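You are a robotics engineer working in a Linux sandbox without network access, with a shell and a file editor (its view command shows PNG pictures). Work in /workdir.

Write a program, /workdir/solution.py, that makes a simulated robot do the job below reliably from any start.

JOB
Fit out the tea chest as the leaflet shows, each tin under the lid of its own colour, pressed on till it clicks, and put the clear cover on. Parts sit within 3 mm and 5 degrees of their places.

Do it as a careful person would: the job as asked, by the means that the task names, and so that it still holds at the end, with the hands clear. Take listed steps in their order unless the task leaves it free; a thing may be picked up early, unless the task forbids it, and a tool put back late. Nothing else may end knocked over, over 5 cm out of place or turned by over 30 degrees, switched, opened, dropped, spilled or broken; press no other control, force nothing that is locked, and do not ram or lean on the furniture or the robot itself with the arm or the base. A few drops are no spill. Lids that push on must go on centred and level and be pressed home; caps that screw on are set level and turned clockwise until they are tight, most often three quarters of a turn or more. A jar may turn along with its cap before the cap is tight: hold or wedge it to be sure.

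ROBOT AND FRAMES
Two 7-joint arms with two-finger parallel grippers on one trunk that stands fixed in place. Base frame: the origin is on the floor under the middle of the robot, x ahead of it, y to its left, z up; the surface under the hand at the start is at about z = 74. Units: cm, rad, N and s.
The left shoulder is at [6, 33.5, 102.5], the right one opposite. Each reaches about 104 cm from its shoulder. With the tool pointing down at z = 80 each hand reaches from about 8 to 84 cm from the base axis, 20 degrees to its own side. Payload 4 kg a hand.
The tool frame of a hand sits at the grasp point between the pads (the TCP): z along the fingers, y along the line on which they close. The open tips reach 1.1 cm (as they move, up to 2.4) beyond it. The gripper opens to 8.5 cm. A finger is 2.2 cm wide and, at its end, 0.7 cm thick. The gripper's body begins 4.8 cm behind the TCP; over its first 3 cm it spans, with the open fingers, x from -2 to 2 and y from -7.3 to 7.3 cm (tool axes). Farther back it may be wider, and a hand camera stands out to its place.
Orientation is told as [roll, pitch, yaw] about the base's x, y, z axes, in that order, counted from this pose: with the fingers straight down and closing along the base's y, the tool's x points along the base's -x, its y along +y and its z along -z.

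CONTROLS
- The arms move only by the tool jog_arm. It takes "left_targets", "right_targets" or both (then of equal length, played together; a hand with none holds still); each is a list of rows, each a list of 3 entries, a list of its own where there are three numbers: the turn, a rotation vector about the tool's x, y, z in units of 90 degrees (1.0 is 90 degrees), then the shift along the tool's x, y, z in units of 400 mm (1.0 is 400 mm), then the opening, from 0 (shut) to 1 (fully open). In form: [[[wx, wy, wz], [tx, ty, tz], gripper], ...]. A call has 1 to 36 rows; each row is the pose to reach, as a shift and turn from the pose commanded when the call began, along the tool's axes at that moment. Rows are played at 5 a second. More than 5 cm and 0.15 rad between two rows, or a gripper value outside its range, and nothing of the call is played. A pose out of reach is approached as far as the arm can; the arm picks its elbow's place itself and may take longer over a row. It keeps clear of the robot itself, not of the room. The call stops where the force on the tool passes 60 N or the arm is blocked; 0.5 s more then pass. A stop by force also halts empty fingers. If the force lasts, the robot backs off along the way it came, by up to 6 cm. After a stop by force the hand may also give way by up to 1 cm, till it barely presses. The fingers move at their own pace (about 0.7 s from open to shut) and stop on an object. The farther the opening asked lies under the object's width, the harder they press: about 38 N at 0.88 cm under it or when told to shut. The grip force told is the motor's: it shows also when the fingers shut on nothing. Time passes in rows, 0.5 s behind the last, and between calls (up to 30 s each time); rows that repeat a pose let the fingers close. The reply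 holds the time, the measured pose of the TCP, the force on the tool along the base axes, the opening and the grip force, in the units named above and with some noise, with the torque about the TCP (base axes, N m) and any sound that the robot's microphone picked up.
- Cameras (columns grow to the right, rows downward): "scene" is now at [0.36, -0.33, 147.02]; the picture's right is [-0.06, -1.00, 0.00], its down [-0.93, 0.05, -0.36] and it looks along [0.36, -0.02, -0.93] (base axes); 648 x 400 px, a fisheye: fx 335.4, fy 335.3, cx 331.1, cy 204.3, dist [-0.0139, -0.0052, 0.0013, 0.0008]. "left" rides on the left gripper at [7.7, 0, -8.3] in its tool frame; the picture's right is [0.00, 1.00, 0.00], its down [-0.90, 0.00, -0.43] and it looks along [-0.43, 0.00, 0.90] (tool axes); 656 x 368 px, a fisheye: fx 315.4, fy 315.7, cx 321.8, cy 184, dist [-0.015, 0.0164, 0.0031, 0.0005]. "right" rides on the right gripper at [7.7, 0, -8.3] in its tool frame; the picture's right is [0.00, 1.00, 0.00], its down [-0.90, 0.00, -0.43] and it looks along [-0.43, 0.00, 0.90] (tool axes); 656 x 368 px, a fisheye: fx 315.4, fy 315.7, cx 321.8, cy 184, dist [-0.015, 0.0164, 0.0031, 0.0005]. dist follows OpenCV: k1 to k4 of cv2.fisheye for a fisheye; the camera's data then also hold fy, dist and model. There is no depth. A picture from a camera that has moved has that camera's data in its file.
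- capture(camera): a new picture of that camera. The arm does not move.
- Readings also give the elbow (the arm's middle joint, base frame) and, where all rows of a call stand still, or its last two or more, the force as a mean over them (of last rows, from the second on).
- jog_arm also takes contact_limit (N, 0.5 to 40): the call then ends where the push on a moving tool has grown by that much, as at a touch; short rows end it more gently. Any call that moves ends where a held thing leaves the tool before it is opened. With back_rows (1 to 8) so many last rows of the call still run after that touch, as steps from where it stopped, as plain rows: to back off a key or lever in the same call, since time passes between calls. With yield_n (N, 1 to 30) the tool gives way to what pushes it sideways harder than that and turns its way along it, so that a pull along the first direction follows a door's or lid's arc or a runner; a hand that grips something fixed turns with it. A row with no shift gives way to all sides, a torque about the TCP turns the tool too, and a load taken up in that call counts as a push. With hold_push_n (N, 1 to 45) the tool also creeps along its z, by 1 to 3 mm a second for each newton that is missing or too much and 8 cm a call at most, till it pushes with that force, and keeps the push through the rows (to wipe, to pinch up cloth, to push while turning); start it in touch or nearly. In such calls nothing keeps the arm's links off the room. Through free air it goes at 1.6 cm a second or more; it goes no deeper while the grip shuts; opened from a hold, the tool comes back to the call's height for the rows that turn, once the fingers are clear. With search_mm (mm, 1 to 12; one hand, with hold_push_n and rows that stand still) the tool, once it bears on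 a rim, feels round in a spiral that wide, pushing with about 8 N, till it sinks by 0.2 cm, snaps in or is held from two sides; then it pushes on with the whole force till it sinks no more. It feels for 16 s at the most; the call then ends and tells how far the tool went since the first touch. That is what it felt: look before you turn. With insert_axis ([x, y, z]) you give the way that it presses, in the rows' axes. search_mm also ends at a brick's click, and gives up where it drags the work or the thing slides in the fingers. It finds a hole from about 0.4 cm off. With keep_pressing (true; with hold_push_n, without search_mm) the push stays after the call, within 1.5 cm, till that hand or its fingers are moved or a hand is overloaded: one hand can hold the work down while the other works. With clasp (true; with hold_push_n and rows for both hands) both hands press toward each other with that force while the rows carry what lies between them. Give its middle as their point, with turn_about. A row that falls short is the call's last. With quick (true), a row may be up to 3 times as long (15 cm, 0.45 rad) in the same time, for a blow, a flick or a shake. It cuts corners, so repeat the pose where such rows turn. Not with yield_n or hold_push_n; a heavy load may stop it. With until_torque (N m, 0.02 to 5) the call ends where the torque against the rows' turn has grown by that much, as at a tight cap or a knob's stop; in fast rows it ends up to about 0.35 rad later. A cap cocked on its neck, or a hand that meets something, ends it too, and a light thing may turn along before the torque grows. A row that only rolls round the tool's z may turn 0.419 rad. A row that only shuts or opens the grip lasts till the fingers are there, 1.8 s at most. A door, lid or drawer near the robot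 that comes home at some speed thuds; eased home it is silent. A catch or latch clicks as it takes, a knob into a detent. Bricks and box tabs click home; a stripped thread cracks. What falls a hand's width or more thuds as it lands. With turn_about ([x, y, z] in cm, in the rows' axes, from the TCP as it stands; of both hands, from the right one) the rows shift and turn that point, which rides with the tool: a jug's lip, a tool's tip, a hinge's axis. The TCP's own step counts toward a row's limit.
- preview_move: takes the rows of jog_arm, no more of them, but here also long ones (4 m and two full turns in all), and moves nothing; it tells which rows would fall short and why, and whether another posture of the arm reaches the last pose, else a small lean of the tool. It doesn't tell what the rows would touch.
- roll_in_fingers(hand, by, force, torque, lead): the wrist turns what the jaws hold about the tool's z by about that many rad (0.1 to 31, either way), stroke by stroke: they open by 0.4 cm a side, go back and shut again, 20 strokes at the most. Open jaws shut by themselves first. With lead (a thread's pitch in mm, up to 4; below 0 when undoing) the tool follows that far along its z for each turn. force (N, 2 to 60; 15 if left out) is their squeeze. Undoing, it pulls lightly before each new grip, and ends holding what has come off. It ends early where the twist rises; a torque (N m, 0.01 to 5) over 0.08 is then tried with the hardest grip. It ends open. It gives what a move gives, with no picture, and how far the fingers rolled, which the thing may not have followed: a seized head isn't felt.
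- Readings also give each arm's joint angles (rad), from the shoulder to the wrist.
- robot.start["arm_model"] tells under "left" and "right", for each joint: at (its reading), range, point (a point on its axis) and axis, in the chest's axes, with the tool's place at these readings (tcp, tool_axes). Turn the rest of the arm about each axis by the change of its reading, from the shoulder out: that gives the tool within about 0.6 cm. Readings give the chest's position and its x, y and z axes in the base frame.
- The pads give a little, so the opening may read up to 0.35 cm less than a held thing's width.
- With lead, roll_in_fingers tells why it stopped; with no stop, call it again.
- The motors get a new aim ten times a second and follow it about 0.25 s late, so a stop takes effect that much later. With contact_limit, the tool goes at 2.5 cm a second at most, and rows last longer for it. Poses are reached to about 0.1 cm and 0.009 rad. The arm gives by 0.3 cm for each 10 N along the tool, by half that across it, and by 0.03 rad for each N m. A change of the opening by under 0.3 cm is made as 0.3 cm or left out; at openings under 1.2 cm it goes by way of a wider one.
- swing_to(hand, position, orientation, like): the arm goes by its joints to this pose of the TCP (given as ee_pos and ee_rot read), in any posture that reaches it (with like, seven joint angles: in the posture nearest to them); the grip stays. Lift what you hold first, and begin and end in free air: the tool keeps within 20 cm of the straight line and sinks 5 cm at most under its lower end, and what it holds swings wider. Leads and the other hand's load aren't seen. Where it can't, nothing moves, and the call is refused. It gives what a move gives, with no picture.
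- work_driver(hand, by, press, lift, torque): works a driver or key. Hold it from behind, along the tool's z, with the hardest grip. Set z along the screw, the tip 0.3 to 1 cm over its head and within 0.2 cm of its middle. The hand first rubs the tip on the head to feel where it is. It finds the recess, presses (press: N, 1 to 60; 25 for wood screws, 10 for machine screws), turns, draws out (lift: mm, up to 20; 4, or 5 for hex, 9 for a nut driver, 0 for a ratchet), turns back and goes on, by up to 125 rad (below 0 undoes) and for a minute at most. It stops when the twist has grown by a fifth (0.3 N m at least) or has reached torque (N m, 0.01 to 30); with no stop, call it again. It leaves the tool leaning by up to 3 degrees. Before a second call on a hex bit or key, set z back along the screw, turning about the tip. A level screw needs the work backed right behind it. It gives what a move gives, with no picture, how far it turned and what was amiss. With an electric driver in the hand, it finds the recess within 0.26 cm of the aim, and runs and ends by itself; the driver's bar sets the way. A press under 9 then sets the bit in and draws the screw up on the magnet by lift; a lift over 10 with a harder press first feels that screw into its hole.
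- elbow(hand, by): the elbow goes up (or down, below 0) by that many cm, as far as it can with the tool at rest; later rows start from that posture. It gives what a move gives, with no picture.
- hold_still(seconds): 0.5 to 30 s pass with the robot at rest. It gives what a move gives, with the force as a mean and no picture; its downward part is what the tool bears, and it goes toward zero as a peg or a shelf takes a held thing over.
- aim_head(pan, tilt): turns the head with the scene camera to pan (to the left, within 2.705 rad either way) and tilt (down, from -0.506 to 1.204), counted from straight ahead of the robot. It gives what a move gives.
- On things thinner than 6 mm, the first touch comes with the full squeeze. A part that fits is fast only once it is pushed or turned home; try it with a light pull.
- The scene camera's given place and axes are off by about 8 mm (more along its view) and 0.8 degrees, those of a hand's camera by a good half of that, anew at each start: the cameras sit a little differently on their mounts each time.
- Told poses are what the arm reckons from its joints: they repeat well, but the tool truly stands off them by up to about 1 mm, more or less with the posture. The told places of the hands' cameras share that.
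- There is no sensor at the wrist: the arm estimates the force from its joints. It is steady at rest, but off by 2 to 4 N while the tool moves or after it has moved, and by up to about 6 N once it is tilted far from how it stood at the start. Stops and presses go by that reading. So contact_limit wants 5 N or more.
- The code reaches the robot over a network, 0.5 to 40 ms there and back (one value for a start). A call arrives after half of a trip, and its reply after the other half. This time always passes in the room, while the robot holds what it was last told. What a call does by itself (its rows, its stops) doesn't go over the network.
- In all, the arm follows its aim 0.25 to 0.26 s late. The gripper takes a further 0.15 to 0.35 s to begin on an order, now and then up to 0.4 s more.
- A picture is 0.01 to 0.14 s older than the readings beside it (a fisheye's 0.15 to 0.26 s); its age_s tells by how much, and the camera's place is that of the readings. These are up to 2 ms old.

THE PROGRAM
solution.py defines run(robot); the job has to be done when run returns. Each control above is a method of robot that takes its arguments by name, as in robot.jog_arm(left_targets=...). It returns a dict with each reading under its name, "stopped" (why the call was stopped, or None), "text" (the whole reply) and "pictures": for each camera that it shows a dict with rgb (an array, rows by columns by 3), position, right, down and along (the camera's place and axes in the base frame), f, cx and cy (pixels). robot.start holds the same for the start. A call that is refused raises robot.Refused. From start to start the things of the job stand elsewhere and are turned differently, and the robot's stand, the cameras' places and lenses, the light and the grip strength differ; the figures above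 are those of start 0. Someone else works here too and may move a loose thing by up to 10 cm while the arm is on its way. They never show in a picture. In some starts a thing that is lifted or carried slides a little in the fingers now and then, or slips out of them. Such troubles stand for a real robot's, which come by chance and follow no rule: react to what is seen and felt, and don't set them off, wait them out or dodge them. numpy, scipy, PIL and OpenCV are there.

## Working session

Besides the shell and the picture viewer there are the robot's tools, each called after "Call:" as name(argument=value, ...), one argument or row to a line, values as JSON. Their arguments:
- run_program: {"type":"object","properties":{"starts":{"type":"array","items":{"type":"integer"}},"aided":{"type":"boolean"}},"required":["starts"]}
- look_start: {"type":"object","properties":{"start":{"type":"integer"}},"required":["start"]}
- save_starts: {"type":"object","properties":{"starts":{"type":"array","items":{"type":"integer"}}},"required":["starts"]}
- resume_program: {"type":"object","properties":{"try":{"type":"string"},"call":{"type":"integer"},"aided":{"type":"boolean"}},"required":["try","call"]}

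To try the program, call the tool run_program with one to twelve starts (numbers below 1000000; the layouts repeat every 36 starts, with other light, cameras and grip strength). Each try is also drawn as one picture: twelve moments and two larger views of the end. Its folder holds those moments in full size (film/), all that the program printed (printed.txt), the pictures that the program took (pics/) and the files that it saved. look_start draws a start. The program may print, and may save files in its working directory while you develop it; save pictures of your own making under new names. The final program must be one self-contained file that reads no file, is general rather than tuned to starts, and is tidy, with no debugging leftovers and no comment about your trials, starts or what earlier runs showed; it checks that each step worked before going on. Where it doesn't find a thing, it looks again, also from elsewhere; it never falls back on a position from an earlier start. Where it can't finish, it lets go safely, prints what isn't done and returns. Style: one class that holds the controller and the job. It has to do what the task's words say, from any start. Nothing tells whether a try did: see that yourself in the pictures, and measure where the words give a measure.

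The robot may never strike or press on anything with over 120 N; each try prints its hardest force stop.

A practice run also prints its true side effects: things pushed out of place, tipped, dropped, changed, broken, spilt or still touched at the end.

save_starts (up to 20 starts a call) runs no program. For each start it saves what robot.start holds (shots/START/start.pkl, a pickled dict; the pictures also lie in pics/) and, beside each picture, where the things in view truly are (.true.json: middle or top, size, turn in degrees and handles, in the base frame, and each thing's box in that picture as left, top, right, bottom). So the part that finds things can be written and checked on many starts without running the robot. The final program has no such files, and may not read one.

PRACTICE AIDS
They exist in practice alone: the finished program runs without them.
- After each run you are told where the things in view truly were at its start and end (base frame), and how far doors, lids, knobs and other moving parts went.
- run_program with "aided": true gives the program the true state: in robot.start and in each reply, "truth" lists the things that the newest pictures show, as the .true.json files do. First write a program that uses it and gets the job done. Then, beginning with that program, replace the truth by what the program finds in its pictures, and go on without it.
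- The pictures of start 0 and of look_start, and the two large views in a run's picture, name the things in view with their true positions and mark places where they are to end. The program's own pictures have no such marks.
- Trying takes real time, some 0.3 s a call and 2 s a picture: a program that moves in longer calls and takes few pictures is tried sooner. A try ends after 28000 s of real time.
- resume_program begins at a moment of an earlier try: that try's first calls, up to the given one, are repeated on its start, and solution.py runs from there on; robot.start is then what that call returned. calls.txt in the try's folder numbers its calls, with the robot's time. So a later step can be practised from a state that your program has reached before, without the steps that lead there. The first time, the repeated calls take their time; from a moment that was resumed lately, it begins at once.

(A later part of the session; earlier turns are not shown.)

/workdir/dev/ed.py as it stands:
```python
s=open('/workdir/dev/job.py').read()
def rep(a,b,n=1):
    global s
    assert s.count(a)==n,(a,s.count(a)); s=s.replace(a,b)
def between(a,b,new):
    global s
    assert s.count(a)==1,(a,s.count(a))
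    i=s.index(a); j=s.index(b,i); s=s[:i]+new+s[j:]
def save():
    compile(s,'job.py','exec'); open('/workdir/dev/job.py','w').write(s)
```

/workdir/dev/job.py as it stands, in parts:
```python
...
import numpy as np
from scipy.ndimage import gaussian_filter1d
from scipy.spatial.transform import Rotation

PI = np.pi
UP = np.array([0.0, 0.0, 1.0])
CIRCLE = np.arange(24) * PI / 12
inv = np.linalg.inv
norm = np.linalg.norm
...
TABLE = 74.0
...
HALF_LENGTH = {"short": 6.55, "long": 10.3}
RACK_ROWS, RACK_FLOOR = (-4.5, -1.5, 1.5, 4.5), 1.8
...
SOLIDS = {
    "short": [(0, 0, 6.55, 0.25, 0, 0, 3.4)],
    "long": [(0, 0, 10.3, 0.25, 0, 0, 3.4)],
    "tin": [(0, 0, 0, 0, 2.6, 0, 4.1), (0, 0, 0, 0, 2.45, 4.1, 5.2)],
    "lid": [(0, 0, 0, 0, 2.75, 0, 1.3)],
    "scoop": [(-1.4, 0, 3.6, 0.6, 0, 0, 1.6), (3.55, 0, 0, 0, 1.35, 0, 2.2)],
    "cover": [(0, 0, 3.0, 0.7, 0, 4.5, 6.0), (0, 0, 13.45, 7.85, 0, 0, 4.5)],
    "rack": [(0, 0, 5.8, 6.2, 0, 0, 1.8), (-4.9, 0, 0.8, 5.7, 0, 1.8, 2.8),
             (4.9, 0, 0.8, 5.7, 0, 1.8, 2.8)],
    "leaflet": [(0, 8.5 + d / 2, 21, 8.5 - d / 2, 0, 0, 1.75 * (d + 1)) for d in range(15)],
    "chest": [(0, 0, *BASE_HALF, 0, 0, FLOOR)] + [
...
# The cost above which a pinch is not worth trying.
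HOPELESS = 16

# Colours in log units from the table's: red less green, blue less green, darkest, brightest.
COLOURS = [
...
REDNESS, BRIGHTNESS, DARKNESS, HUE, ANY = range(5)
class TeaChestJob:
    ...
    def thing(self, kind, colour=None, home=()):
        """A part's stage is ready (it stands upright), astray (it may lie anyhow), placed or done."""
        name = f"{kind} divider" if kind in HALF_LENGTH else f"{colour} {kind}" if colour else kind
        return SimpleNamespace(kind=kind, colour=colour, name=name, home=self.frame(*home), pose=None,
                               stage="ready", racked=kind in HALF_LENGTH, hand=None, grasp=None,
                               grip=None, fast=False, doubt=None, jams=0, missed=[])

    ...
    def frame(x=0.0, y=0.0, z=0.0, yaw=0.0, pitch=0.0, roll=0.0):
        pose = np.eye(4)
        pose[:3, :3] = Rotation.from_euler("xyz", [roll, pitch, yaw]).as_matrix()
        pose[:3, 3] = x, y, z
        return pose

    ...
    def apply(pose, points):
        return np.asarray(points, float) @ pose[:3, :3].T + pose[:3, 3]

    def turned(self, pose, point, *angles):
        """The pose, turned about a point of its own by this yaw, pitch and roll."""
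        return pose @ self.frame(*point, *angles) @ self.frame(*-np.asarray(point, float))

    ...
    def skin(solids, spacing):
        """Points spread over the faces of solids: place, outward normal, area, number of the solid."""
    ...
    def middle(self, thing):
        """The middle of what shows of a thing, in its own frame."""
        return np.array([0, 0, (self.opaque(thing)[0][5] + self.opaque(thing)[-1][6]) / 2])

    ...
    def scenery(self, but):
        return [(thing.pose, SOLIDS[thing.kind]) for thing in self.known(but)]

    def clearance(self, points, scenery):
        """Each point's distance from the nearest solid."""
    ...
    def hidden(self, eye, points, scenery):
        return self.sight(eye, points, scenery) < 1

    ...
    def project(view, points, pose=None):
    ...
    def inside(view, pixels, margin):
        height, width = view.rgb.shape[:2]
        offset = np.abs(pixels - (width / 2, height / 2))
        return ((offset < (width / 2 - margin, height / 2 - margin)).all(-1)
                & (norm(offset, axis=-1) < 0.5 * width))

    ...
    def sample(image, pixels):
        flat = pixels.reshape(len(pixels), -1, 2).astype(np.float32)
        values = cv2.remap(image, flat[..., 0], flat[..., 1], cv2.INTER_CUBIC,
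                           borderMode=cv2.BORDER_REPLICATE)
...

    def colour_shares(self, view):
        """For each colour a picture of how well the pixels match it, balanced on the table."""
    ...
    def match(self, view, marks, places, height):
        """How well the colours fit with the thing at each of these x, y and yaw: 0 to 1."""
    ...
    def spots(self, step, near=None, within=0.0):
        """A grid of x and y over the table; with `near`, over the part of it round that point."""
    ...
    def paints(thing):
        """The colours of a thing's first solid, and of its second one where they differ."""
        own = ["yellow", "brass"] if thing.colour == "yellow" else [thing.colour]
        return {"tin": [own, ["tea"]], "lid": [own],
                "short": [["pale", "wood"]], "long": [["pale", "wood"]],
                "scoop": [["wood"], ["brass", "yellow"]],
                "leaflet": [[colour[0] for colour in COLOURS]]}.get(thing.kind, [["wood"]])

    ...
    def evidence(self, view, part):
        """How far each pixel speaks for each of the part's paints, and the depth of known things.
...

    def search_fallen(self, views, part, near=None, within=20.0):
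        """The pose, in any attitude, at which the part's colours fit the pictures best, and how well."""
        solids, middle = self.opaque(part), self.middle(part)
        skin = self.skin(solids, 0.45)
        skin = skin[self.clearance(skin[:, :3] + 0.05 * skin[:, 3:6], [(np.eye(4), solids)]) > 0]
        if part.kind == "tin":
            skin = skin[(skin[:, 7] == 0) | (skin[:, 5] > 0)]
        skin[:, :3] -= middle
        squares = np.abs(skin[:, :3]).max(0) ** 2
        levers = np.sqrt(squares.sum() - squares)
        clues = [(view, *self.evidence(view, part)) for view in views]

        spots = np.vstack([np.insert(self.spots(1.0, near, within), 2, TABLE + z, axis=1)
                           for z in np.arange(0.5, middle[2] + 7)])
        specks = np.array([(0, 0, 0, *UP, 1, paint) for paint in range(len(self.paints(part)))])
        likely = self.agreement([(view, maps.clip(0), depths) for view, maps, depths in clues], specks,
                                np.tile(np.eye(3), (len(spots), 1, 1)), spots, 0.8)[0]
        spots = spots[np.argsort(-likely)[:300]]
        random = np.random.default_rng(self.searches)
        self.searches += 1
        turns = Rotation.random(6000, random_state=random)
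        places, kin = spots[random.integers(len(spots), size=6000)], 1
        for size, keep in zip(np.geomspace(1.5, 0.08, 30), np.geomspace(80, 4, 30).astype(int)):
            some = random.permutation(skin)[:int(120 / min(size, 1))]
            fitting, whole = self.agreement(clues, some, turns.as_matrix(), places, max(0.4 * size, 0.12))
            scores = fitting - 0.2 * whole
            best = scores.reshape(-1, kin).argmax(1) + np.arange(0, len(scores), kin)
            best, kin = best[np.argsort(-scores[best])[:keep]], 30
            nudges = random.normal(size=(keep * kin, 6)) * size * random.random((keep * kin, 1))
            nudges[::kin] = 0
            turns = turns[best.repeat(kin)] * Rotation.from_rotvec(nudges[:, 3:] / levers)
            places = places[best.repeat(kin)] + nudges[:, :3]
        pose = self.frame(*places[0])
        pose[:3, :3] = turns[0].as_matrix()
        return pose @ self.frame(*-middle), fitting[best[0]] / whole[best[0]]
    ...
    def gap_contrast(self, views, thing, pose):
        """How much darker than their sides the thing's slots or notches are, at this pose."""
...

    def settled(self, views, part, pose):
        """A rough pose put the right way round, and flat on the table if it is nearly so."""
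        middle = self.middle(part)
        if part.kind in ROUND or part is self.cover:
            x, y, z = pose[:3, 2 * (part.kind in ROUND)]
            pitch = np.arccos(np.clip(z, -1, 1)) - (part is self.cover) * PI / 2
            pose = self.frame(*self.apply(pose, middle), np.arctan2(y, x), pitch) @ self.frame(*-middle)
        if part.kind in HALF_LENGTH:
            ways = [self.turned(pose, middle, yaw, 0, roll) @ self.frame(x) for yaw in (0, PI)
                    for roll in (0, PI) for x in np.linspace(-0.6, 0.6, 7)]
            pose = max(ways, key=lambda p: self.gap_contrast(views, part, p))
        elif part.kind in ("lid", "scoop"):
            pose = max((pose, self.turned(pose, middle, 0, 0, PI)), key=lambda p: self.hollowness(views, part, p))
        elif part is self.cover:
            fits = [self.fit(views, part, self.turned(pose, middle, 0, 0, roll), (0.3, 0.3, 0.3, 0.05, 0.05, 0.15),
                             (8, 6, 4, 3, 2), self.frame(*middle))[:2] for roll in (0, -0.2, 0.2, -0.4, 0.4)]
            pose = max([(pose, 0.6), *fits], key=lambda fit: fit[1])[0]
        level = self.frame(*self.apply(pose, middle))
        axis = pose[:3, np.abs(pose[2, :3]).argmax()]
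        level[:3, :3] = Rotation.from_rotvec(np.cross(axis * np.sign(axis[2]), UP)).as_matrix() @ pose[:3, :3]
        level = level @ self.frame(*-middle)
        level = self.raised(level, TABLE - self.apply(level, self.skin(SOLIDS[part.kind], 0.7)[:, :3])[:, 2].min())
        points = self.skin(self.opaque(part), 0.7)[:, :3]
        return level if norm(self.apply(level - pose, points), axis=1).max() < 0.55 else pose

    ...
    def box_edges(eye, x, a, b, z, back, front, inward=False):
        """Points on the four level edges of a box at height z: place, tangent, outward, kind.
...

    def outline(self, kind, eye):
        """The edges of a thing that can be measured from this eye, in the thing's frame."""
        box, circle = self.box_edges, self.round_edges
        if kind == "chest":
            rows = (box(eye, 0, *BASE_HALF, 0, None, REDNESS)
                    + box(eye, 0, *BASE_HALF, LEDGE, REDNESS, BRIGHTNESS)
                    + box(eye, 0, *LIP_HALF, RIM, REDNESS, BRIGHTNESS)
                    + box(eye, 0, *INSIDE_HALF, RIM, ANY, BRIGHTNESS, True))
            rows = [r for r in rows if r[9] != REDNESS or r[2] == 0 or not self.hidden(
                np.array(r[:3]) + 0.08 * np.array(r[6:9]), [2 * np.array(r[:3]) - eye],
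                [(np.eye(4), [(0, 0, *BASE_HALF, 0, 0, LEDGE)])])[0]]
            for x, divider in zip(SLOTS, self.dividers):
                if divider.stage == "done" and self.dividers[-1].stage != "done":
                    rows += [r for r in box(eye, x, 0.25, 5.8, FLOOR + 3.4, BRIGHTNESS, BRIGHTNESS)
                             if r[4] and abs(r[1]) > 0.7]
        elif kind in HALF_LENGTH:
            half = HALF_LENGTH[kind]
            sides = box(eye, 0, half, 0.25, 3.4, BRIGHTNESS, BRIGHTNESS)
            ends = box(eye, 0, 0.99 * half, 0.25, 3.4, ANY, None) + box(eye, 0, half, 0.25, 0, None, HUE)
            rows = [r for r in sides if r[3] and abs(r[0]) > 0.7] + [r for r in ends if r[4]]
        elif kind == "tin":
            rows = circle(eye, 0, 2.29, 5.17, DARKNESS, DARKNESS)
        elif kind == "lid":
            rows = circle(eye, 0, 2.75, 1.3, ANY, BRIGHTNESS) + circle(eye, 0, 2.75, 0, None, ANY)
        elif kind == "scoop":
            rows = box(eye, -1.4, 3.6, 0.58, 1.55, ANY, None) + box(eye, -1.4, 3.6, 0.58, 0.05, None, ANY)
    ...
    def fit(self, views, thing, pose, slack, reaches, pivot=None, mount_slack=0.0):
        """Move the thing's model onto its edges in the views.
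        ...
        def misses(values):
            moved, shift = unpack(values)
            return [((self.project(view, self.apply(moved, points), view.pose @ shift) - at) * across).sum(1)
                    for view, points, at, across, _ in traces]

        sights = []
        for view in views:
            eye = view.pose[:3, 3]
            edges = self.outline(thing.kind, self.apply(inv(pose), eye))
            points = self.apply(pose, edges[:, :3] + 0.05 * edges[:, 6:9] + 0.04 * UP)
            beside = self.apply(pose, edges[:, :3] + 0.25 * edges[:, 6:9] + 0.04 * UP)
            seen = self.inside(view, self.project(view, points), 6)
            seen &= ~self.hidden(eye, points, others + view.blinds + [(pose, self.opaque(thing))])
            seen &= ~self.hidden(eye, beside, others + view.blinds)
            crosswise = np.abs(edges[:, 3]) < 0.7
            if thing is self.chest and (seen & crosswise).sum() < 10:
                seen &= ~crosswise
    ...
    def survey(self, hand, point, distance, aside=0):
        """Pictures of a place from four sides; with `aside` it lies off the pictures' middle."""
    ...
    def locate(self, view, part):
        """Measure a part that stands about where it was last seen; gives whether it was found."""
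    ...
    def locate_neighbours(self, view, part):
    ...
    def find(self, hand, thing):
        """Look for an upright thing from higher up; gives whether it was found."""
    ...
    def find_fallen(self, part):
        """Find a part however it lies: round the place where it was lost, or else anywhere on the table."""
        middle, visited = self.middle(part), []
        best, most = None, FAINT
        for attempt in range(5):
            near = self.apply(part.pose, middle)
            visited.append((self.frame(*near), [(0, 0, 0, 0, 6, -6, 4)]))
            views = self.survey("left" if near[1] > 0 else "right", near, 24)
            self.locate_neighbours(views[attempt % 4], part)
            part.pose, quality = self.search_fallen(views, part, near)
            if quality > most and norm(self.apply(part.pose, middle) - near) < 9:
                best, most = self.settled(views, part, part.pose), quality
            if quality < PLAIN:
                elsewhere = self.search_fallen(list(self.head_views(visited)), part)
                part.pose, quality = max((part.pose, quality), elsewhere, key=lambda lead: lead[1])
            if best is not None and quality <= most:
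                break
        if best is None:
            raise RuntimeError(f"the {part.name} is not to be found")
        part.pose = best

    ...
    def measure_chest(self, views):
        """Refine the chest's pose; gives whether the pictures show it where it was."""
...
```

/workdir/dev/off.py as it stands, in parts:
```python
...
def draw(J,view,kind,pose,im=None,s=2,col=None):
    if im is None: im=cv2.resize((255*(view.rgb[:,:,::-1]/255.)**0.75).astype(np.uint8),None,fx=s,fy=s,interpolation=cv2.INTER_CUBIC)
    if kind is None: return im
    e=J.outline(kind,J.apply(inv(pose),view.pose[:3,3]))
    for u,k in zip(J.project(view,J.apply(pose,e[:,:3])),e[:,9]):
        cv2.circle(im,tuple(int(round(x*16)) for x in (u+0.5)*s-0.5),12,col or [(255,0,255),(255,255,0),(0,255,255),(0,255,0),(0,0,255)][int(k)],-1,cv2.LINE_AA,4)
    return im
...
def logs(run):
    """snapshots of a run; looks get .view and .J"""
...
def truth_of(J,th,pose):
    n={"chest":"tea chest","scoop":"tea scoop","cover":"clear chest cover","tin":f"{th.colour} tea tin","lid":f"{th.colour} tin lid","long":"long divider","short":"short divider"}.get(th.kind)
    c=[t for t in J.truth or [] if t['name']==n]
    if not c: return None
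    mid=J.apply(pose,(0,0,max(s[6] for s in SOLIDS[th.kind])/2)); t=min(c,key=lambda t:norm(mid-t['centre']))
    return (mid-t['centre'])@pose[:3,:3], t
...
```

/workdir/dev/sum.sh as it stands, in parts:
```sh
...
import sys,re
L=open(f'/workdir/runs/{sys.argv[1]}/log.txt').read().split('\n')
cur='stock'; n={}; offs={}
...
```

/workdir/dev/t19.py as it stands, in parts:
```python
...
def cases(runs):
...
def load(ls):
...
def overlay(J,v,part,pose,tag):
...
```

View /tmp/a.png

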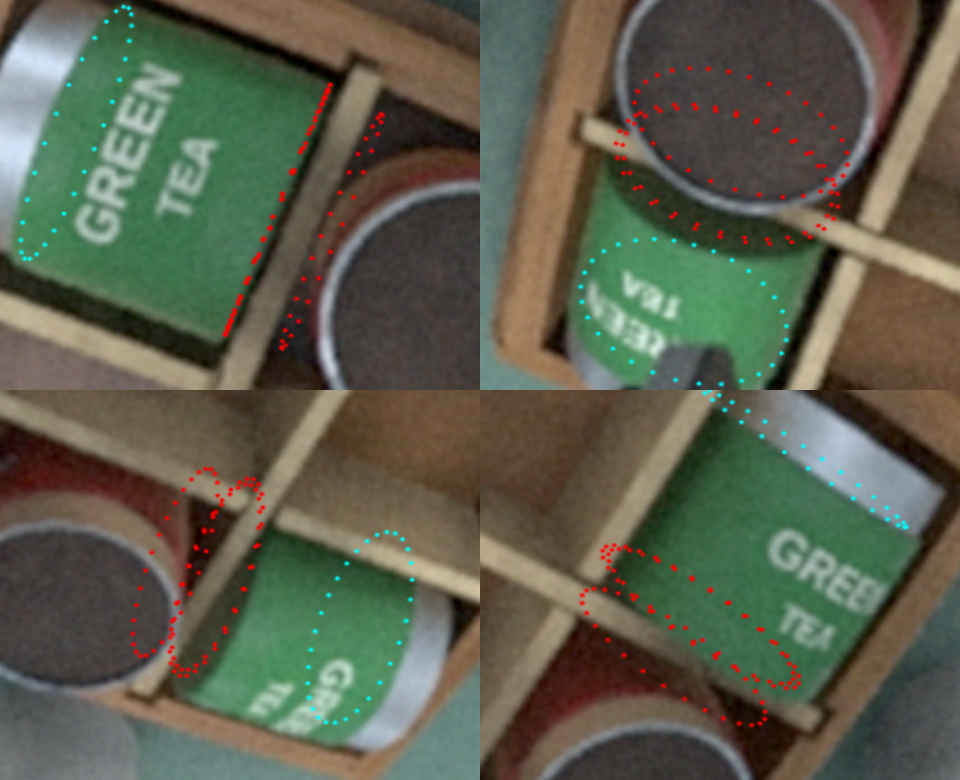

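```bash
cd /workdir/dev; cat > mkcases.py <<'P'
import re,glob,os,pickle,sys
from off import *
out=[]
for d in sorted(glob.glob('/workdir/runs/0[23]*')):
    run=os.path.basename(d)
    if run<'026' or not os.path.exists(d+'/log.txt'): continue
    T=open(d+'/log.txt').read().split('\n')
    groups=[]; cur=[]
    for l in T:
        m=re.match(r'  \[(\d+)\] look (left|right) \(survey\)',l)
        if m: cur=(cur+[int(m.group(1))])[-4:]
        elif re.match(r'  \[\d+\] look',l): cur=[]
        m=re.match(r'    search_fallen (.*?) (-?[\d.]+) \(.*?\)( err\[(.*?)\])?',l)
        if m and len(cur)==4:
            groups.append((tuple(cur),m.group(1),float(m.group(2)),m.group(4))); cur=[]
    if not groups: continue
    try: L={l['n']:l for l in logs(run) if l['tag']=='look'}
    except Exception as e: print(run,e); continue
    seen=[]
    for ns,name,q,err in groups:
        l=L.get(ns[-1])
        if l is None or 'dropped' not in l['job'] or 'file' not in l: continue
        spot=l['job']['dropped'][2]
        tn={"scoop":"tea scoop","cover":"clear chest cover"}.get(name,name.replace(' tin',' tea tin').replace(' lid',' tin lid'))
        c=[t for t in l['truth'] or [] if t['name']==tn]
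        if not c: continue
        t=min(c,key=lambda t:norm(np.array(t['centre'])-spot))
        if norm(np.array(t['centre'])-spot)>10: continue
        key=(name,tuple(np.round(np.array(t['centre'])/1.5)),t.get('tilt',0)//10)
        if key in seen or sum(s[0]==name for s in seen)>=4: continue
        seen.append(key); out.append((run,ns,name,t))
pickle.dump(out,open('cases.pkl','wb'))
import collections
print(len(out),collections.Counter((n.split()[-1],'tilted' if 3<t.get('tilt',0)<87 or 93<t.get('tilt',0)<177 else 'flat') for _,_,n,t in out))
P
python3 mkcases.py
```

```text
183 Counter({('tin', 'flat'): 69, ('divider', 'flat'): 46, ('lid', 'flat'): 23, ('divider', 'tilted'): 16, ('scoop', 'flat'): 9, ('cover', 'flat'): 8, ('cover', 'tilted'): 6, ('lid', 'tilted'): 3, ('tin', 'tilted'): 3})
```

```bash
cd /workdir/dev; cp job.py job_v12.py; cat > reg.py <<'P'
import os; os.environ['OMP_NUM_THREADS']=os.environ['OPENBLAS_NUM_THREADS']='1'
from t19 import *
import functools,multiprocessing as mp
cv2.setNumThreads(1)
C=pickle.load(open('/workdir/dev/cases.pkl','rb'))
@functools.lru_cache(1)
def LL(run): return {l['n']:l for l in logs(run) if l['tag']=='look'}
def case(i):
    run,ns,name,t=C[i]; return load([LL(run)[n] for n in ns])
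def one(i):
    run,ns,name,t=C[i]
    J,views,part,spot=case(i); t0=time.time()
    try:
        if hasattr(J,'update_scenery'): J.update_scenery(views,part)
        pose,q=J.search_fallen(views,part,spot); pose=J.settled(views,part,pose)
    except Exception as e:
        import traceback; traceback.print_exc(); return i,None
    mid=J.apply(pose,(0,0,max(s[6] for s in SOLIDS[part.kind])/2))
    tilt=np.degrees(np.arccos(np.clip(pose[2,2],-1,1)))
    return i,dict(pose=pose,q=q,err=mid-t['centre'],dt=tilt-t.get('tilt',0),t=time.time()-t0)
def line(i,r):
    run,ns,name,t=C[i]
    return f"{i} {run[:3]}_{run[9:]}:{ns[-1]} {name} tilt{t.get('tilt',0)} z{t['centre'][2]} q{r['q']:.2f} err{r['err']} dt{r['dt']:.0f}"
def bad(r): return norm(r['err'])>0.45 or abs(r['dt'])>10
if __name__=='__main__':
    tag=sys.argv[1]; sel=sys.argv[2:]
    ids=[i for i,c in enumerate(C) if not sel or any(s==str(i) or s in c[2] for s in sel)]
    with mp.Pool(2) as P: R=dict(P.map(one,ids,chunksize=4))
    pickle.dump(R,open(f'/workdir/dev/reg_{tag}.pkl','wb'))
    for i in ids:
        if R[i] and (bad(R[i]) or len(ids)<15): print(line(i,R[i]))
    ok=[r for r in R.values() if r]
    print(len(ok),'bad',sum(map(bad,ok)),'median err',np.median([norm(r['err']) for r in ok]).round(3),'time',np.mean([r['t'] for r in ok]).round(1))
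P
(time python3 reg.py base) > /tmp/reg_base.txt 2>&1; cat /tmp/reg_base.txt
```

```text
Still running in the background as job /tmp/bash_jobs.1000/c0d5928ead82 (pid 12524).
```

```bash
cat /tmp/reg_base.txt
```

```text
1 029_49:83 short divider tilt46 z78.3 q0.62 err[-0.22 -0.38 -1.49] dt80
2 029_49:94 short divider tilt70 z77.5 q0.67 err[-0.32 -0.72 -1.27] dt21
18 030_75:75 short divider tilt46 z78.1 q0.53 err[ 0.07  0.33 -1.39] dt78
19 030_75:95 short divider tilt70 z77.4 q0.61 err[-0.16  0.07 -0.95] dt42
20 030_75:108 short divider tilt70 z77.4 q0.65 err[-0.25  0.12 -0.96] dt43
21 030_75:153 short divider tilt90 z77.1 q0.74 err[-0.12 -0.12 -0.4 ] dt10
62 035_83:97 short divider tilt0 z76.4 q0.67 err[-0.96 12.07  0.01] dt84
79 035_84:596 scoop tilt0 z81.3 q0.36 err[0.09 0.25 0.  ] dt12
104 037_108:83 short divider tilt73 z77.6 q0.56 err[-0.18  0.05 -0.75] dt43
115 037_108:474 purple tin tilt51 z82.0 q0.65 err[-0.05  0.26 -0.42] dt10
121 037_90:59 short divider tilt0 z76.4 q0.61 err[ 2.06 12.3  -0.76] dt146
135 037_91:198 green tin tilt90 z77.3 q0.50 err[ 1.05  0.08 -0.72] dt-0
136 037_91:210 green tin tilt90 z77.3 q0.53 err[ 1.02  0.13 -0.72] dt0
137 037_91:305 green tin tilt90 z77.3 q0.55 err[ 1.28 -0.   -0.11] dt-5
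138 037_91:318 green tin tilt90 z77.3 q0.52 err[1.69 0.06 0.12] dt-13
146 037_92:154 short divider tilt67 z77.6 q0.63 err[-0.22 -0.2  -1.04] dt39
171 037_94:656 cover tilt13 z81.5 q0.11 err[ 1.62  1.   -0.76] dt51
172 037_94:702 cover tilt13 z81.5 q0.17 err[ 1.08  1.05 -0.52] dt25
173 037_94:816 cover tilt13 z81.5 q0.07 err[ 1.92 -1.87 -0.79] dt76
174 037_95:43 short divider tilt0 z77.5 q0.69 err[-6.3   0.63 -1.8 ] dt157
183 bad 20 median err 0.09 time 8.2

real	12m37.005s
user	24m19.602s
sys	0m25.716s
```

```bash
cd /workdir/dev; cat > t49.py <<'P'
from reg import *
R=pickle.load(open(f'reg_{sys.argv[1]}.pkl','rb')); rows=[]
for i in map(int,sys.argv[2:]):
    J,views,part,spot=case(i); pose=R[i]['pose']
    ims=[]
    for v in views:
        im=overlay(J,v,part,pose,str(i)); ims.append(im)
    rows.append(np.hstack(ims))
cv2.imwrite('/tmp/a.png',np.vstack(rows))
P
python3 t49.py base 146 18 104
```

```text
(no output)
```

View /tmp/a.png

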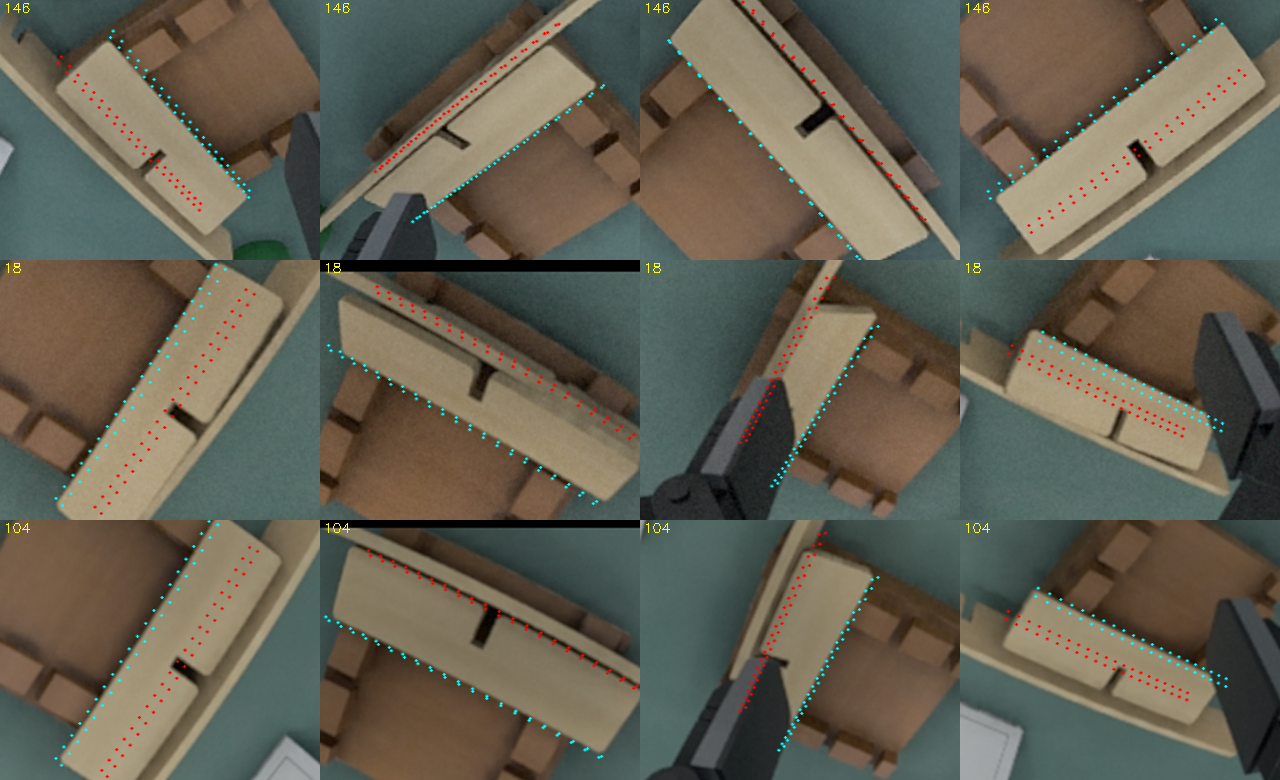

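```bash
cd /workdir/dev; python3 - <<'P'
import sys; sys.path.insert(0,'/workdir/dev')
import ed; from ed import *
rep('''    "rack": [(0, 0, 5.8, 6.2, 0, 0, 1.8), (-4.9, 0, 0.8, 5.7, 0, 1.8, 2.8),
             (4.9, 0, 0.8, 5.7, 0, 1.8, 2.8)],
''','''    "rack": [(0, 0, 5.8, 6.2, 0, 0, RACK_FLOOR)] + [
        (x, y, 0.8, 1.15 if abs(y) < 4 else 0.45, 0, RACK_FLOOR, 2.8)
        for x in (-4.9, 4.9) for y in (-5.3, -3, 0, 3, 5.3)],
''')
rep('''from scipy.ndimage import gaussian_filter1d
''','''from scipy.ndimage import gaussian_filter1d, map_coordinates
''')
rep('''    def search_fallen(self, views, part, near=None, within=20.0):
''','''    def intrusion(self, part, near):
        """A function that tells how deep points round `near` lie inside other things."""
        corner, step = np.r_[near[:2] - 16, TABLE], 0.25
        grid = corner + step * np.moveaxis(np.indices((129, 129, 28)), 0, -1)
        depths = -self.clearance(grid, [s for s in self.scenery(part) if self.clearance(near, [s]) < 16])
        return lambda points: map_coordinates(depths, np.moveaxis(points - corner, -1, 0) / step, order=1)

    def search_fallen(self, views, part, near=None, within=20.0):
''')
rep('''            scores = fitting - 0.2 * whole
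''','''            sunk = intrusion(np.einsum("nij,pj->npi", turns.as_matrix(), some[:120, :3]) + places[:, None])
            scores = fitting - whole * (0.2 + KPEN * np.clip(sunk - 0.1, 0, 0.4).mean(1))
''')
rep('''        clues = [(view, *self.evidence(view, part)) for view in views]
''','''        clues = [(view, *self.evidence(view, part)) for view in views]
        intrusion = self.intrusion(part, self.chest.pose[:3, 3] if near is None else near)
''')
rep('''HOPELESS = 16
''','''HOPELESS = 16
KPEN = 6
''')
save()
P
time python3 reg.py a 1 2 18 19 20 21 104 135 136 146 115 79
```

```text
1 029_49:83 short divider tilt46 z78.3 q0.61 err[-0.28 -0.48 -1.31] dt81
2 029_49:94 short divider tilt70 z77.5 q0.73 err[-0.62 -0.05 -0.55] dt-15
18 030_75:75 short divider tilt46 z78.1 q0.47 err[-0.18  0.18 -0.75] dt-1
19 030_75:95 short divider tilt70 z77.4 q0.61 err[-0.29 -0.01 -0.06] dt-9
20 030_75:108 short divider tilt70 z77.4 q0.62 err[-0.3  -0.67 -0.44] dt35
21 030_75:153 short divider tilt90 z77.1 q0.73 err[-0.11  0.06 -0.21] dt2
79 035_84:596 scoop tilt0 z81.3 q0.36 err[0.08 0.25 0.03] dt12
104 037_108:83 short divider tilt73 z77.6 q0.49 err[-0.03  0.11 -0.55] dt22
115 037_108:474 purple tin tilt51 z82.0 q0.65 err[-0.04  0.19 -0.27] dt9
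135 037_91:198 green tin tilt90 z77.3 q0.49 err[ 1.06  0.14 -0.04] dt0
136 037_91:210 green tin tilt90 z77.3 q0.53 err[ 1.03  0.17 -0.02] dt0
146 037_92:154 short divider tilt67 z77.6 q0.59 err[-0.09 -0.   -0.65] dt22
12 bad 9 median err 0.729 time 11.5
real	1m31.461s
user	2m16.212s
sys	0m2.424s
```

```bash
cd /workdir/dev; cat > t50.py <<'P'
from reg import *
R=pickle.load(open(f'reg_{sys.argv[1]}.pkl','rb')); rows=[]
for i in map(int,sys.argv[2:]):
    J,views,part,spot=case(i); pose=R[i]['pose']
    if hasattr(J,'update_scenery'): J.update_scenery(views,part)
    ims=[]
    for v in views:
        maps,_=J.evidence(v,part); m=maps.max(2)
        v.rgb=np.dstack([np.clip(-m*400,0,255),np.clip(m*255,0,255),0.5*v.rgb[...,2]])
        ims.append(overlay(J,v,part,pose,str(i)))
    rows.append(np.hstack(ims))
cv2.imwrite('/tmp/a.png',np.vstack(rows))
P
python3 t50.py a 146 1 135
```

```text
(no output)
```

View /tmp/a.png

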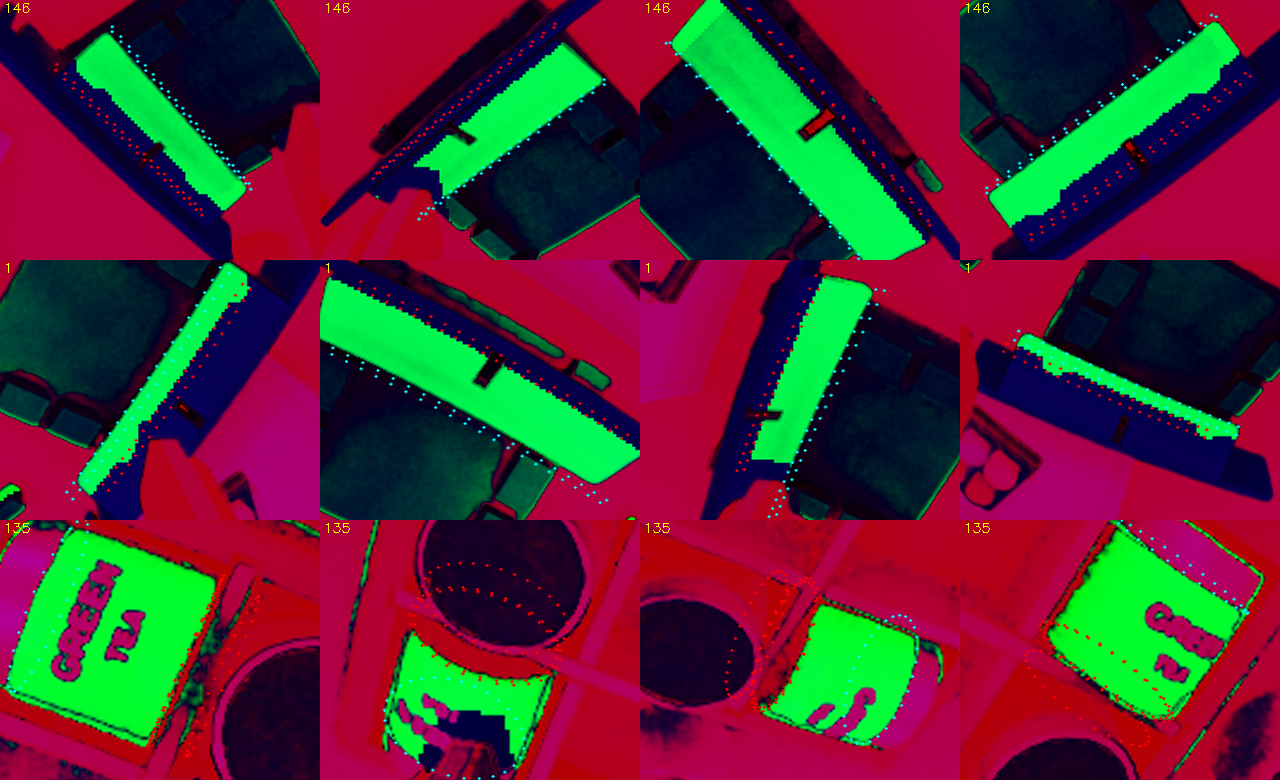

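```bash
cd /workdir/dev; cat > t51.py <<'P'
from reg import *
R=pickle.load(open('reg_base.pkl','rb')); T=[]; seen=set()
for i,(run,ns,name,t) in enumerate(C):
    if 'tin' in name and t.get('tilt',0)==90 and norm(R[i]['err'])<0.2 and (run,name) not in seen and len(seen)<14:
        seen.add((run,name))
        J,views,part,spot=case(i); pose=R[i]['pose']; acc={}; n=0
        for v in views:
            S=J.colour_shares(v)
            N=np.c_[np.cos(CIRCLE),np.sin(CIRCLE),0*CIRCLE]; P=J.apply(pose,2.45*N+4.65*UP); W=N@pose[:3,:3].T
            ray=v.pose[:3,3]-P; ok=((ray*W).sum(1)/norm(ray,axis=1)>0.3)&~J.hidden(v.pose[:3,3],P+0.1*W,v.blinds+[(pose,SOLIDS['tin'])])
            if not ok.any(): continue
            U=J.project(v,P[ok]); n+=ok.sum()
            for k in S: acc[k]=acc.get(k,0)+J.sample(S[k],U).sum()
            log=np.log(v.rgb+6); spots=np.insert(J.spots(2.0),2,TABLE,axis=1); px=J.project(v,spots); px=px[J.inside(v,px,4)]
            px=px[J.sample(S['table'],px)>0.8]; tb=np.median(J.sample(log,px),0); l=J.sample(log,U)-tb
            T+=list(np.c_[l[:,0]-l[:,1],l[:,2]-l[:,1],l.mean(1)])
        print(run,name,{k:round(float(a/n),2) for k,a in acc.items() if a/n>0.05})
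print(np.percentile(T,(5,25,50,75,95),axis=0))
P
python3 t51.py
```

```text
030_start72 red tin {'table': 0.32, 'white': 0.67}
030_start76 blue tin {'table': 0.35, 'white': 0.64}
030_start77 red tin {'table': 0.33, 'white': 0.65}
035_start81 white tin {'table': 0.33, 'white': 0.62}
035_start84 green tin {'table': 0.2, 'white': 0.68, 'pale': 0.05, 'tea': 0.06}
035_start85 green tin {'table': 0.28, 'white': 0.68}
037_start108 green tin {'table': 0.41, 'white': 0.58}
037_start90 blue tin {'table': 0.42, 'white': 0.57}
037_start91 blue tin {'table': 0.29, 'white': 0.7}
037_start92 red tin {'table': 0.23, 'white': 0.75}
037_start94 blue tin {'table': 0.28, 'white': 0.59, 'tea': 0.05}
037_start95 yellow tin {'table': 0.39, 'white': 0.59}
037_start95 blue tin {'table': 0.35, 'white': 0.63}
[[ 0.02 -0.02 -0.29]
 [ 0.16  0.07  0.04]
 [ 0.19  0.11  0.27]
 [ 0.21  0.13  0.43]
 [ 0.25  0.14  0.8 ]]
```

```bash
cd /workdir/dev; python3 - <<'P'
import sys; sys.path.insert(0,'/workdir/dev')
import ed; from ed import *
rep('''        """The colours of a thing's first solid, and of its second one where they differ."""''','''        """The colours of a thing's first solid, of its second one where they differ, and of a tin's neck."""''')
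rep('''{"tin": [own, ["tea"]], "lid"''','''{"tin": [own, ["tea"], ["white"]], "lid"''')
rep('''            skin = skin[(skin[:, 7] == 0) | (skin[:, 5] > 0)]
''','''            skin[(skin[:, 7] == 1) & (skin[:, 5] == 0), 7] = 2
''')
rep('''for paint in range(len(self.paints(part)))])''','''for paint in range(len(solids))])''')
rep('''    def outline(self, kind, eye):
        """The edges of a thing that can be measured from this eye, in the thing's frame."""
        box, circle = self.box_edges, self.round_edges
''','''    def board_edges(self, eye, half):
        """The same for the silhouette of a divider, seen from any side."""
        flat = self.frame(z=1.7, roll=-np.copysign(PI / 2, eye[1]))
        eye = self.apply(inv(flat), eye)
        rows = np.array(self.box_edges(eye, 0, half, 1.7, 0.25, ANY, None)
                        + self.box_edges(eye, 0, half, 1.7, -0.25, None, ANY))
        return np.c_[self.apply(flat, rows[:, :3]), rows[:, 3:6] @ flat[:3, :3].T, rows[:, 6:9] @ flat[:3, :3].T,
                     rows[:, 9]]

    def outline(self, thing, eye):
        """The edges of a thing that can be measured from this eye, in the thing's frame."""
        box, circle, kind = self.box_edges, self.round_edges, thing.kind
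''')
rep('''        elif kind in HALF_LENGTH:
            half = HALF_LENGTH[kind]
''','''        elif kind in HALF_LENGTH and thing.stage == "astray":
            rows = self.board_edges(eye, HALF_LENGTH[kind])
        elif kind in HALF_LENGTH:
            half = HALF_LENGTH[kind]
''')
rep('''edges = self.outline(thing.kind, self.apply(inv(pose), eye))''','''edges = self.outline(thing, self.apply(inv(pose), eye))''')
save()
P
sed -i 's/e=J.outline(kind,J.apply/e=J.outline(NS(kind=kind,stage="ready") if isinstance(kind,str) else kind,J.apply/' off.py
cat > t52.py <<'P'
from reg import *
R=pickle.load(open(f'reg_{sys.argv[1]}.pkl','rb'))
for i in map(int,sys.argv[2:]):
    J,views,part,spot=case(i); pose=R[i]['pose']; t=C[i][3]; m=J.middle(part); print(line(i,R[i]),part.stage); res=[]; t0=time.time()
    for z,roll in [(0,0)]+[(z,r) for z in (0,3.4) for r in (-1.2,-0.9,-0.6,-0.3,0.3,0.6,0.9,1.2)]:
        p,s,_=J.fit(views,part,J.turned(pose,(0,0,z),0,0,roll),(0.3,0.3,0.3,0.05,0.05,0.15),(10,6,4,3,2),J.frame(*m))
        res.append((round(s,2),z,roll,J.apply(p,m)-t['centre'],round(np.degrees(np.arccos(p[2,2]))-t['tilt'])))
    print('  ',res[0],round(time.time()-t0,1))
    for r in sorted(res,key=lambda r:-r[0])[:4]: print('     ',*r)
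P
python3 t52.py a 1 2 18 19 20 21 104 146; python3 reg.py b 135 136 115 137 138
```

```text
1 029_49:83 short divider tilt46 z78.3 q0.61 err[-0.28 -0.48 -1.31] dt81 astray
   (np.float64(0.31), 0, 0, array([ 0.17, -0.01, -1.61]), 73) 1.1
      0.57 0 0.9 [ 0.18 -0.03 -0.31] 16
      0.5 0 0.3 [ 0.19 -0.04 -0.46] 34
      0.38 0 1.2 [ 0.2  -0.05 -0.09] 14
      0.35 0 -0.9 [-1.69 -0.32 -2.93] 127
2 029_49:94 short divider tilt70 z77.5 q0.73 err[-0.62 -0.05 -0.55] dt-15 astray
   (np.float64(0.98), 0, 0, array([-0.04, -0.1 , -0.  ]), 0) 1.1
      1.0 0 -0.3 [-0.04 -0.1  -0.02] 0
      0.98 0 0 [-0.04 -0.1  -0.  ] 0
      0.97 3.4 -0.3 [-0.04 -0.1  -0.01] 0
      0.71 3.4 0.3 [-0.06 -0.1   0.01] -10
18 030_75:75 short divider tilt46 z78.1 q0.47 err[-0.18  0.18 -0.75] dt-1 astray
   (np.float64(0.8), 0, 0, array([0.1 , 0.  , 0.04]), 1) 1.2
      0.8 0 0 [0.1  0.   0.04] 1
      0.64 0 -0.3 [-0.08  0.01  0.26] -9
      0.51 3.4 0.3 [ 0.11 -0.    0.06] 2
      0.5 3.4 -0.3 [0.21 0.06 0.25] -2
19 030_75:95 short divider tilt70 z77.4 q0.61 err[-0.29 -0.01 -0.06] dt-9 astray
   (np.float64(0.98), 0, 0, array([ 0.09, -0.01,  0.11]), 0) 1.2
      1.0 0 -0.3 [ 0.08 -0.01  0.11] 0
      0.98 0 0 [ 0.09 -0.01  0.11] 0
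      0.96 3.4 -0.3 [ 0.08 -0.01  0.12] -1
      0.96 3.4 0.3 [ 0.07 -0.01  0.12] -1
20 030_75:108 short divider tilt70 z77.4 q0.62 err[-0.3  -0.67 -0.44] dt35 astray
   (np.float64(1.0), 0, 0, array([-0.02, -0.01,  0.06]), 1) 1.2
      1.0 0 0 [-0.02 -0.01  0.06] 1
      1.0 0 0.3 [-0.03 -0.01  0.08] 0
      1.0 3.4 0.3 [-0.03 -0.02  0.07] 0
      0.96 0 0.6 [-0.03 -0.01  0.1 ] -1
21 030_75:153 short divider tilt90 z77.1 q0.73 err[-0.11  0.06 -0.21] dt2 astray
   (np.float64(0.81), 0, 0, array([ 0.09, -0.02,  0.04]), 7) 1.3
      0.94 0 -0.3 [ 0.09 -0.03  0.04] 7
      0.81 0 0 [ 0.09 -0.02  0.04] 7
      0.81 3.4 -0.3 [ 0.09 -0.02  0.05] 7
      0.81 3.4 0.3 [ 0.02 -0.02  0.02] 1
104 037_108:83 short divider tilt73 z77.6 q0.49 err[-0.03  0.11 -0.55] dt22 astray
   (np.float64(0.97), 0, 0, array([0.12, 0.03, 0.05]), 4) 1.0
      0.97 0 0 [0.12 0.03 0.05] 4
      0.97 0 0.3 [0.11 0.02 0.07] 2
      0.96 3.4 0.3 [0.11 0.03 0.06] 3
      0.89 3.4 0.6 [ 0.02  0.05 -0.04] -2
146 037_92:154 short divider tilt67 z77.6 q0.59 err[-0.09 -0.   -0.65] dt22 astray
   (np.float64(0.74), 0, 0, array([-0.01, -0.11, -0.03]), 2) 1.2
      0.97 3.4 0.3 [-0.02 -0.06 -0.01] 0
      0.75 3.4 0.6 [ 0.01 -0.06 -0.06] -2
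      0.74 0 0 [-0.01 -0.11 -0.03] 2
      0.74 0 0.3 [-0.02 -0.11 -0.02] 1
115 037_108:474 purple tin tilt51 z82.0 q0.53 err[ 0.02  0.15 -0.17] dt4
135 037_91:198 green tin tilt90 z77.3 q0.46 err[-0.08  0.02 -0.05] dt-0
136 037_91:210 green tin tilt90 z77.3 q0.46 err[0.25 0.09 0.12] dt9
137 037_91:305 green tin tilt90 z77.3 q0.48 err[-0.16  0.03 -0.  ] dt-2
138 037_91:318 green tin tilt90 z77.3 q0.38 err[-0.26 -0.48  0.16] dt-4
5 bad 1 median err 0.228 time 11.3
```

```bash
cd /workdir/dev; python3 - <<'P'
import sys; sys.path.insert(0,'/workdir/dev')
import ed; from ed import *
rep('''    def settled(self, views, part, pose):
''','''    def on_edges(self, views, part, pose, pivots, rolls):
        """A rough pose moved onto the part's edges, trying it rolled about these points; unchanged if none fits."""
        fits = [self.fit(views, part, self.turned(pose, pivot, 0, 0, roll), (0.3, 0.3, 0.3, 0.05, 0.05, 0.15),
                         (10, 6, 4, 3, 2), self.frame(*self.middle(part)))[:2] for pivot in pivots for roll in rolls]
        return max([(pose, 0.6), *fits], key=lambda fit: fit[1])[0]

    def settled(self, views, part, pose):
''')
rep('''            ways = [self.turned(pose, middle, yaw, 0, roll) @ self.frame(x) for yaw in (0, PI)
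                    for roll in (0, PI) for x in np.linspace(-0.6, 0.6, 7)]
            pose = max(ways, key=lambda p: self.gap_contrast(views, part, p))
''','''            pose = self.on_edges(views, part, pose, (0 * middle, 2 * middle), np.linspace(-1.5, 1.5, 11))
            ways = [(self.turned(pose, middle, yaw, 0, roll) @ self.frame(x), abs(x)) for yaw in (0, PI)
                    for roll in (0, PI) for x in np.linspace(-0.6, 0.6, 7)]
            pose = max(ways, key=lambda way: self.gap_contrast(views, part, way[0]) - 2 * way[1])[0]
''')
rep('''            fits = [self.fit(views, part, self.turned(pose, middle, 0, 0, roll), (0.3, 0.3, 0.3, 0.05, 0.05, 0.15),
                             (8, 6, 4, 3, 2), self.frame(*middle))[:2] for roll in (0, -0.2, 0.2, -0.4, 0.4)]
            pose = max([(pose, 0.6), *fits], key=lambda fit: fit[1])[0]
''','''            pose = self.on_edges(views, part, pose, [middle], (0, -0.2, 0.2, -0.4, 0.4))
''')
rep('''            views = self.survey("left" if near[1] > 0 else "right", near, 24)
            self.locate_neighbours(views[attempt % 4], part)
''','''            hand = "left" if near[1] > 0 else "right"
            views = self.survey(hand, near, 24)
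            self.locate_neighbours(views[attempt % 4], part)
            if norm(self.rack.pose[:3, 3] - near) < 12 and self.dividers[-1].racked:
                self.locate(views[attempt % 4], self.dividers[-1])
            if norm(self.chest.pose[:3, 3] - near) < 18 and not self.measure_chest(views):
                self.find(hand, self.chest)
''')
rep('''KPEN = 6
''','''KPEN = float(__import__("os").environ.get("KPEN", 6))
''')
save()
P
python3 - <<'P'
s=open('/workdir/dev/reg.py').read()
s=s.replace("""        if hasattr(J,'update_scenery'): J.update_scenery(views,part)
""","""        part.stage='astray'; J.locate_neighbours(views[0],part); note=''; old=J.rack.pose,J.chest.pose
        if norm(J.rack.pose[:3,3]-spot)<12 and J.dividers[-1].racked: note+=f" rack {J.locate(views[0],J.dividers[-1])} {(J.rack.pose-old[0])[:2,3]}"
        if norm(J.chest.pose[:3,3]-spot)<18: note+=f" chest {J.measure_chest(views)} {(J.chest.pose-old[1])[:2,3]}"
""").replace("t=time.time()-t0)","t=time.time()-t0,note=note)").replace("""dt{r['dt']:.0f}\"""","""dt{r['dt']:.0f}{r.get('note','')}\"""")
open('/workdir/dev/reg.py','w').write(s)
P
(KPEN=6 python3 reg.py k6; KPEN=0 python3 reg.py k0) > /tmp/reg_k.txt 2>&1; cat /tmp/reg_k.txt
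```

```text
Still running in the background as job /tmp/bash_jobs.1000/80f0660a3454 (pid 12728).
```

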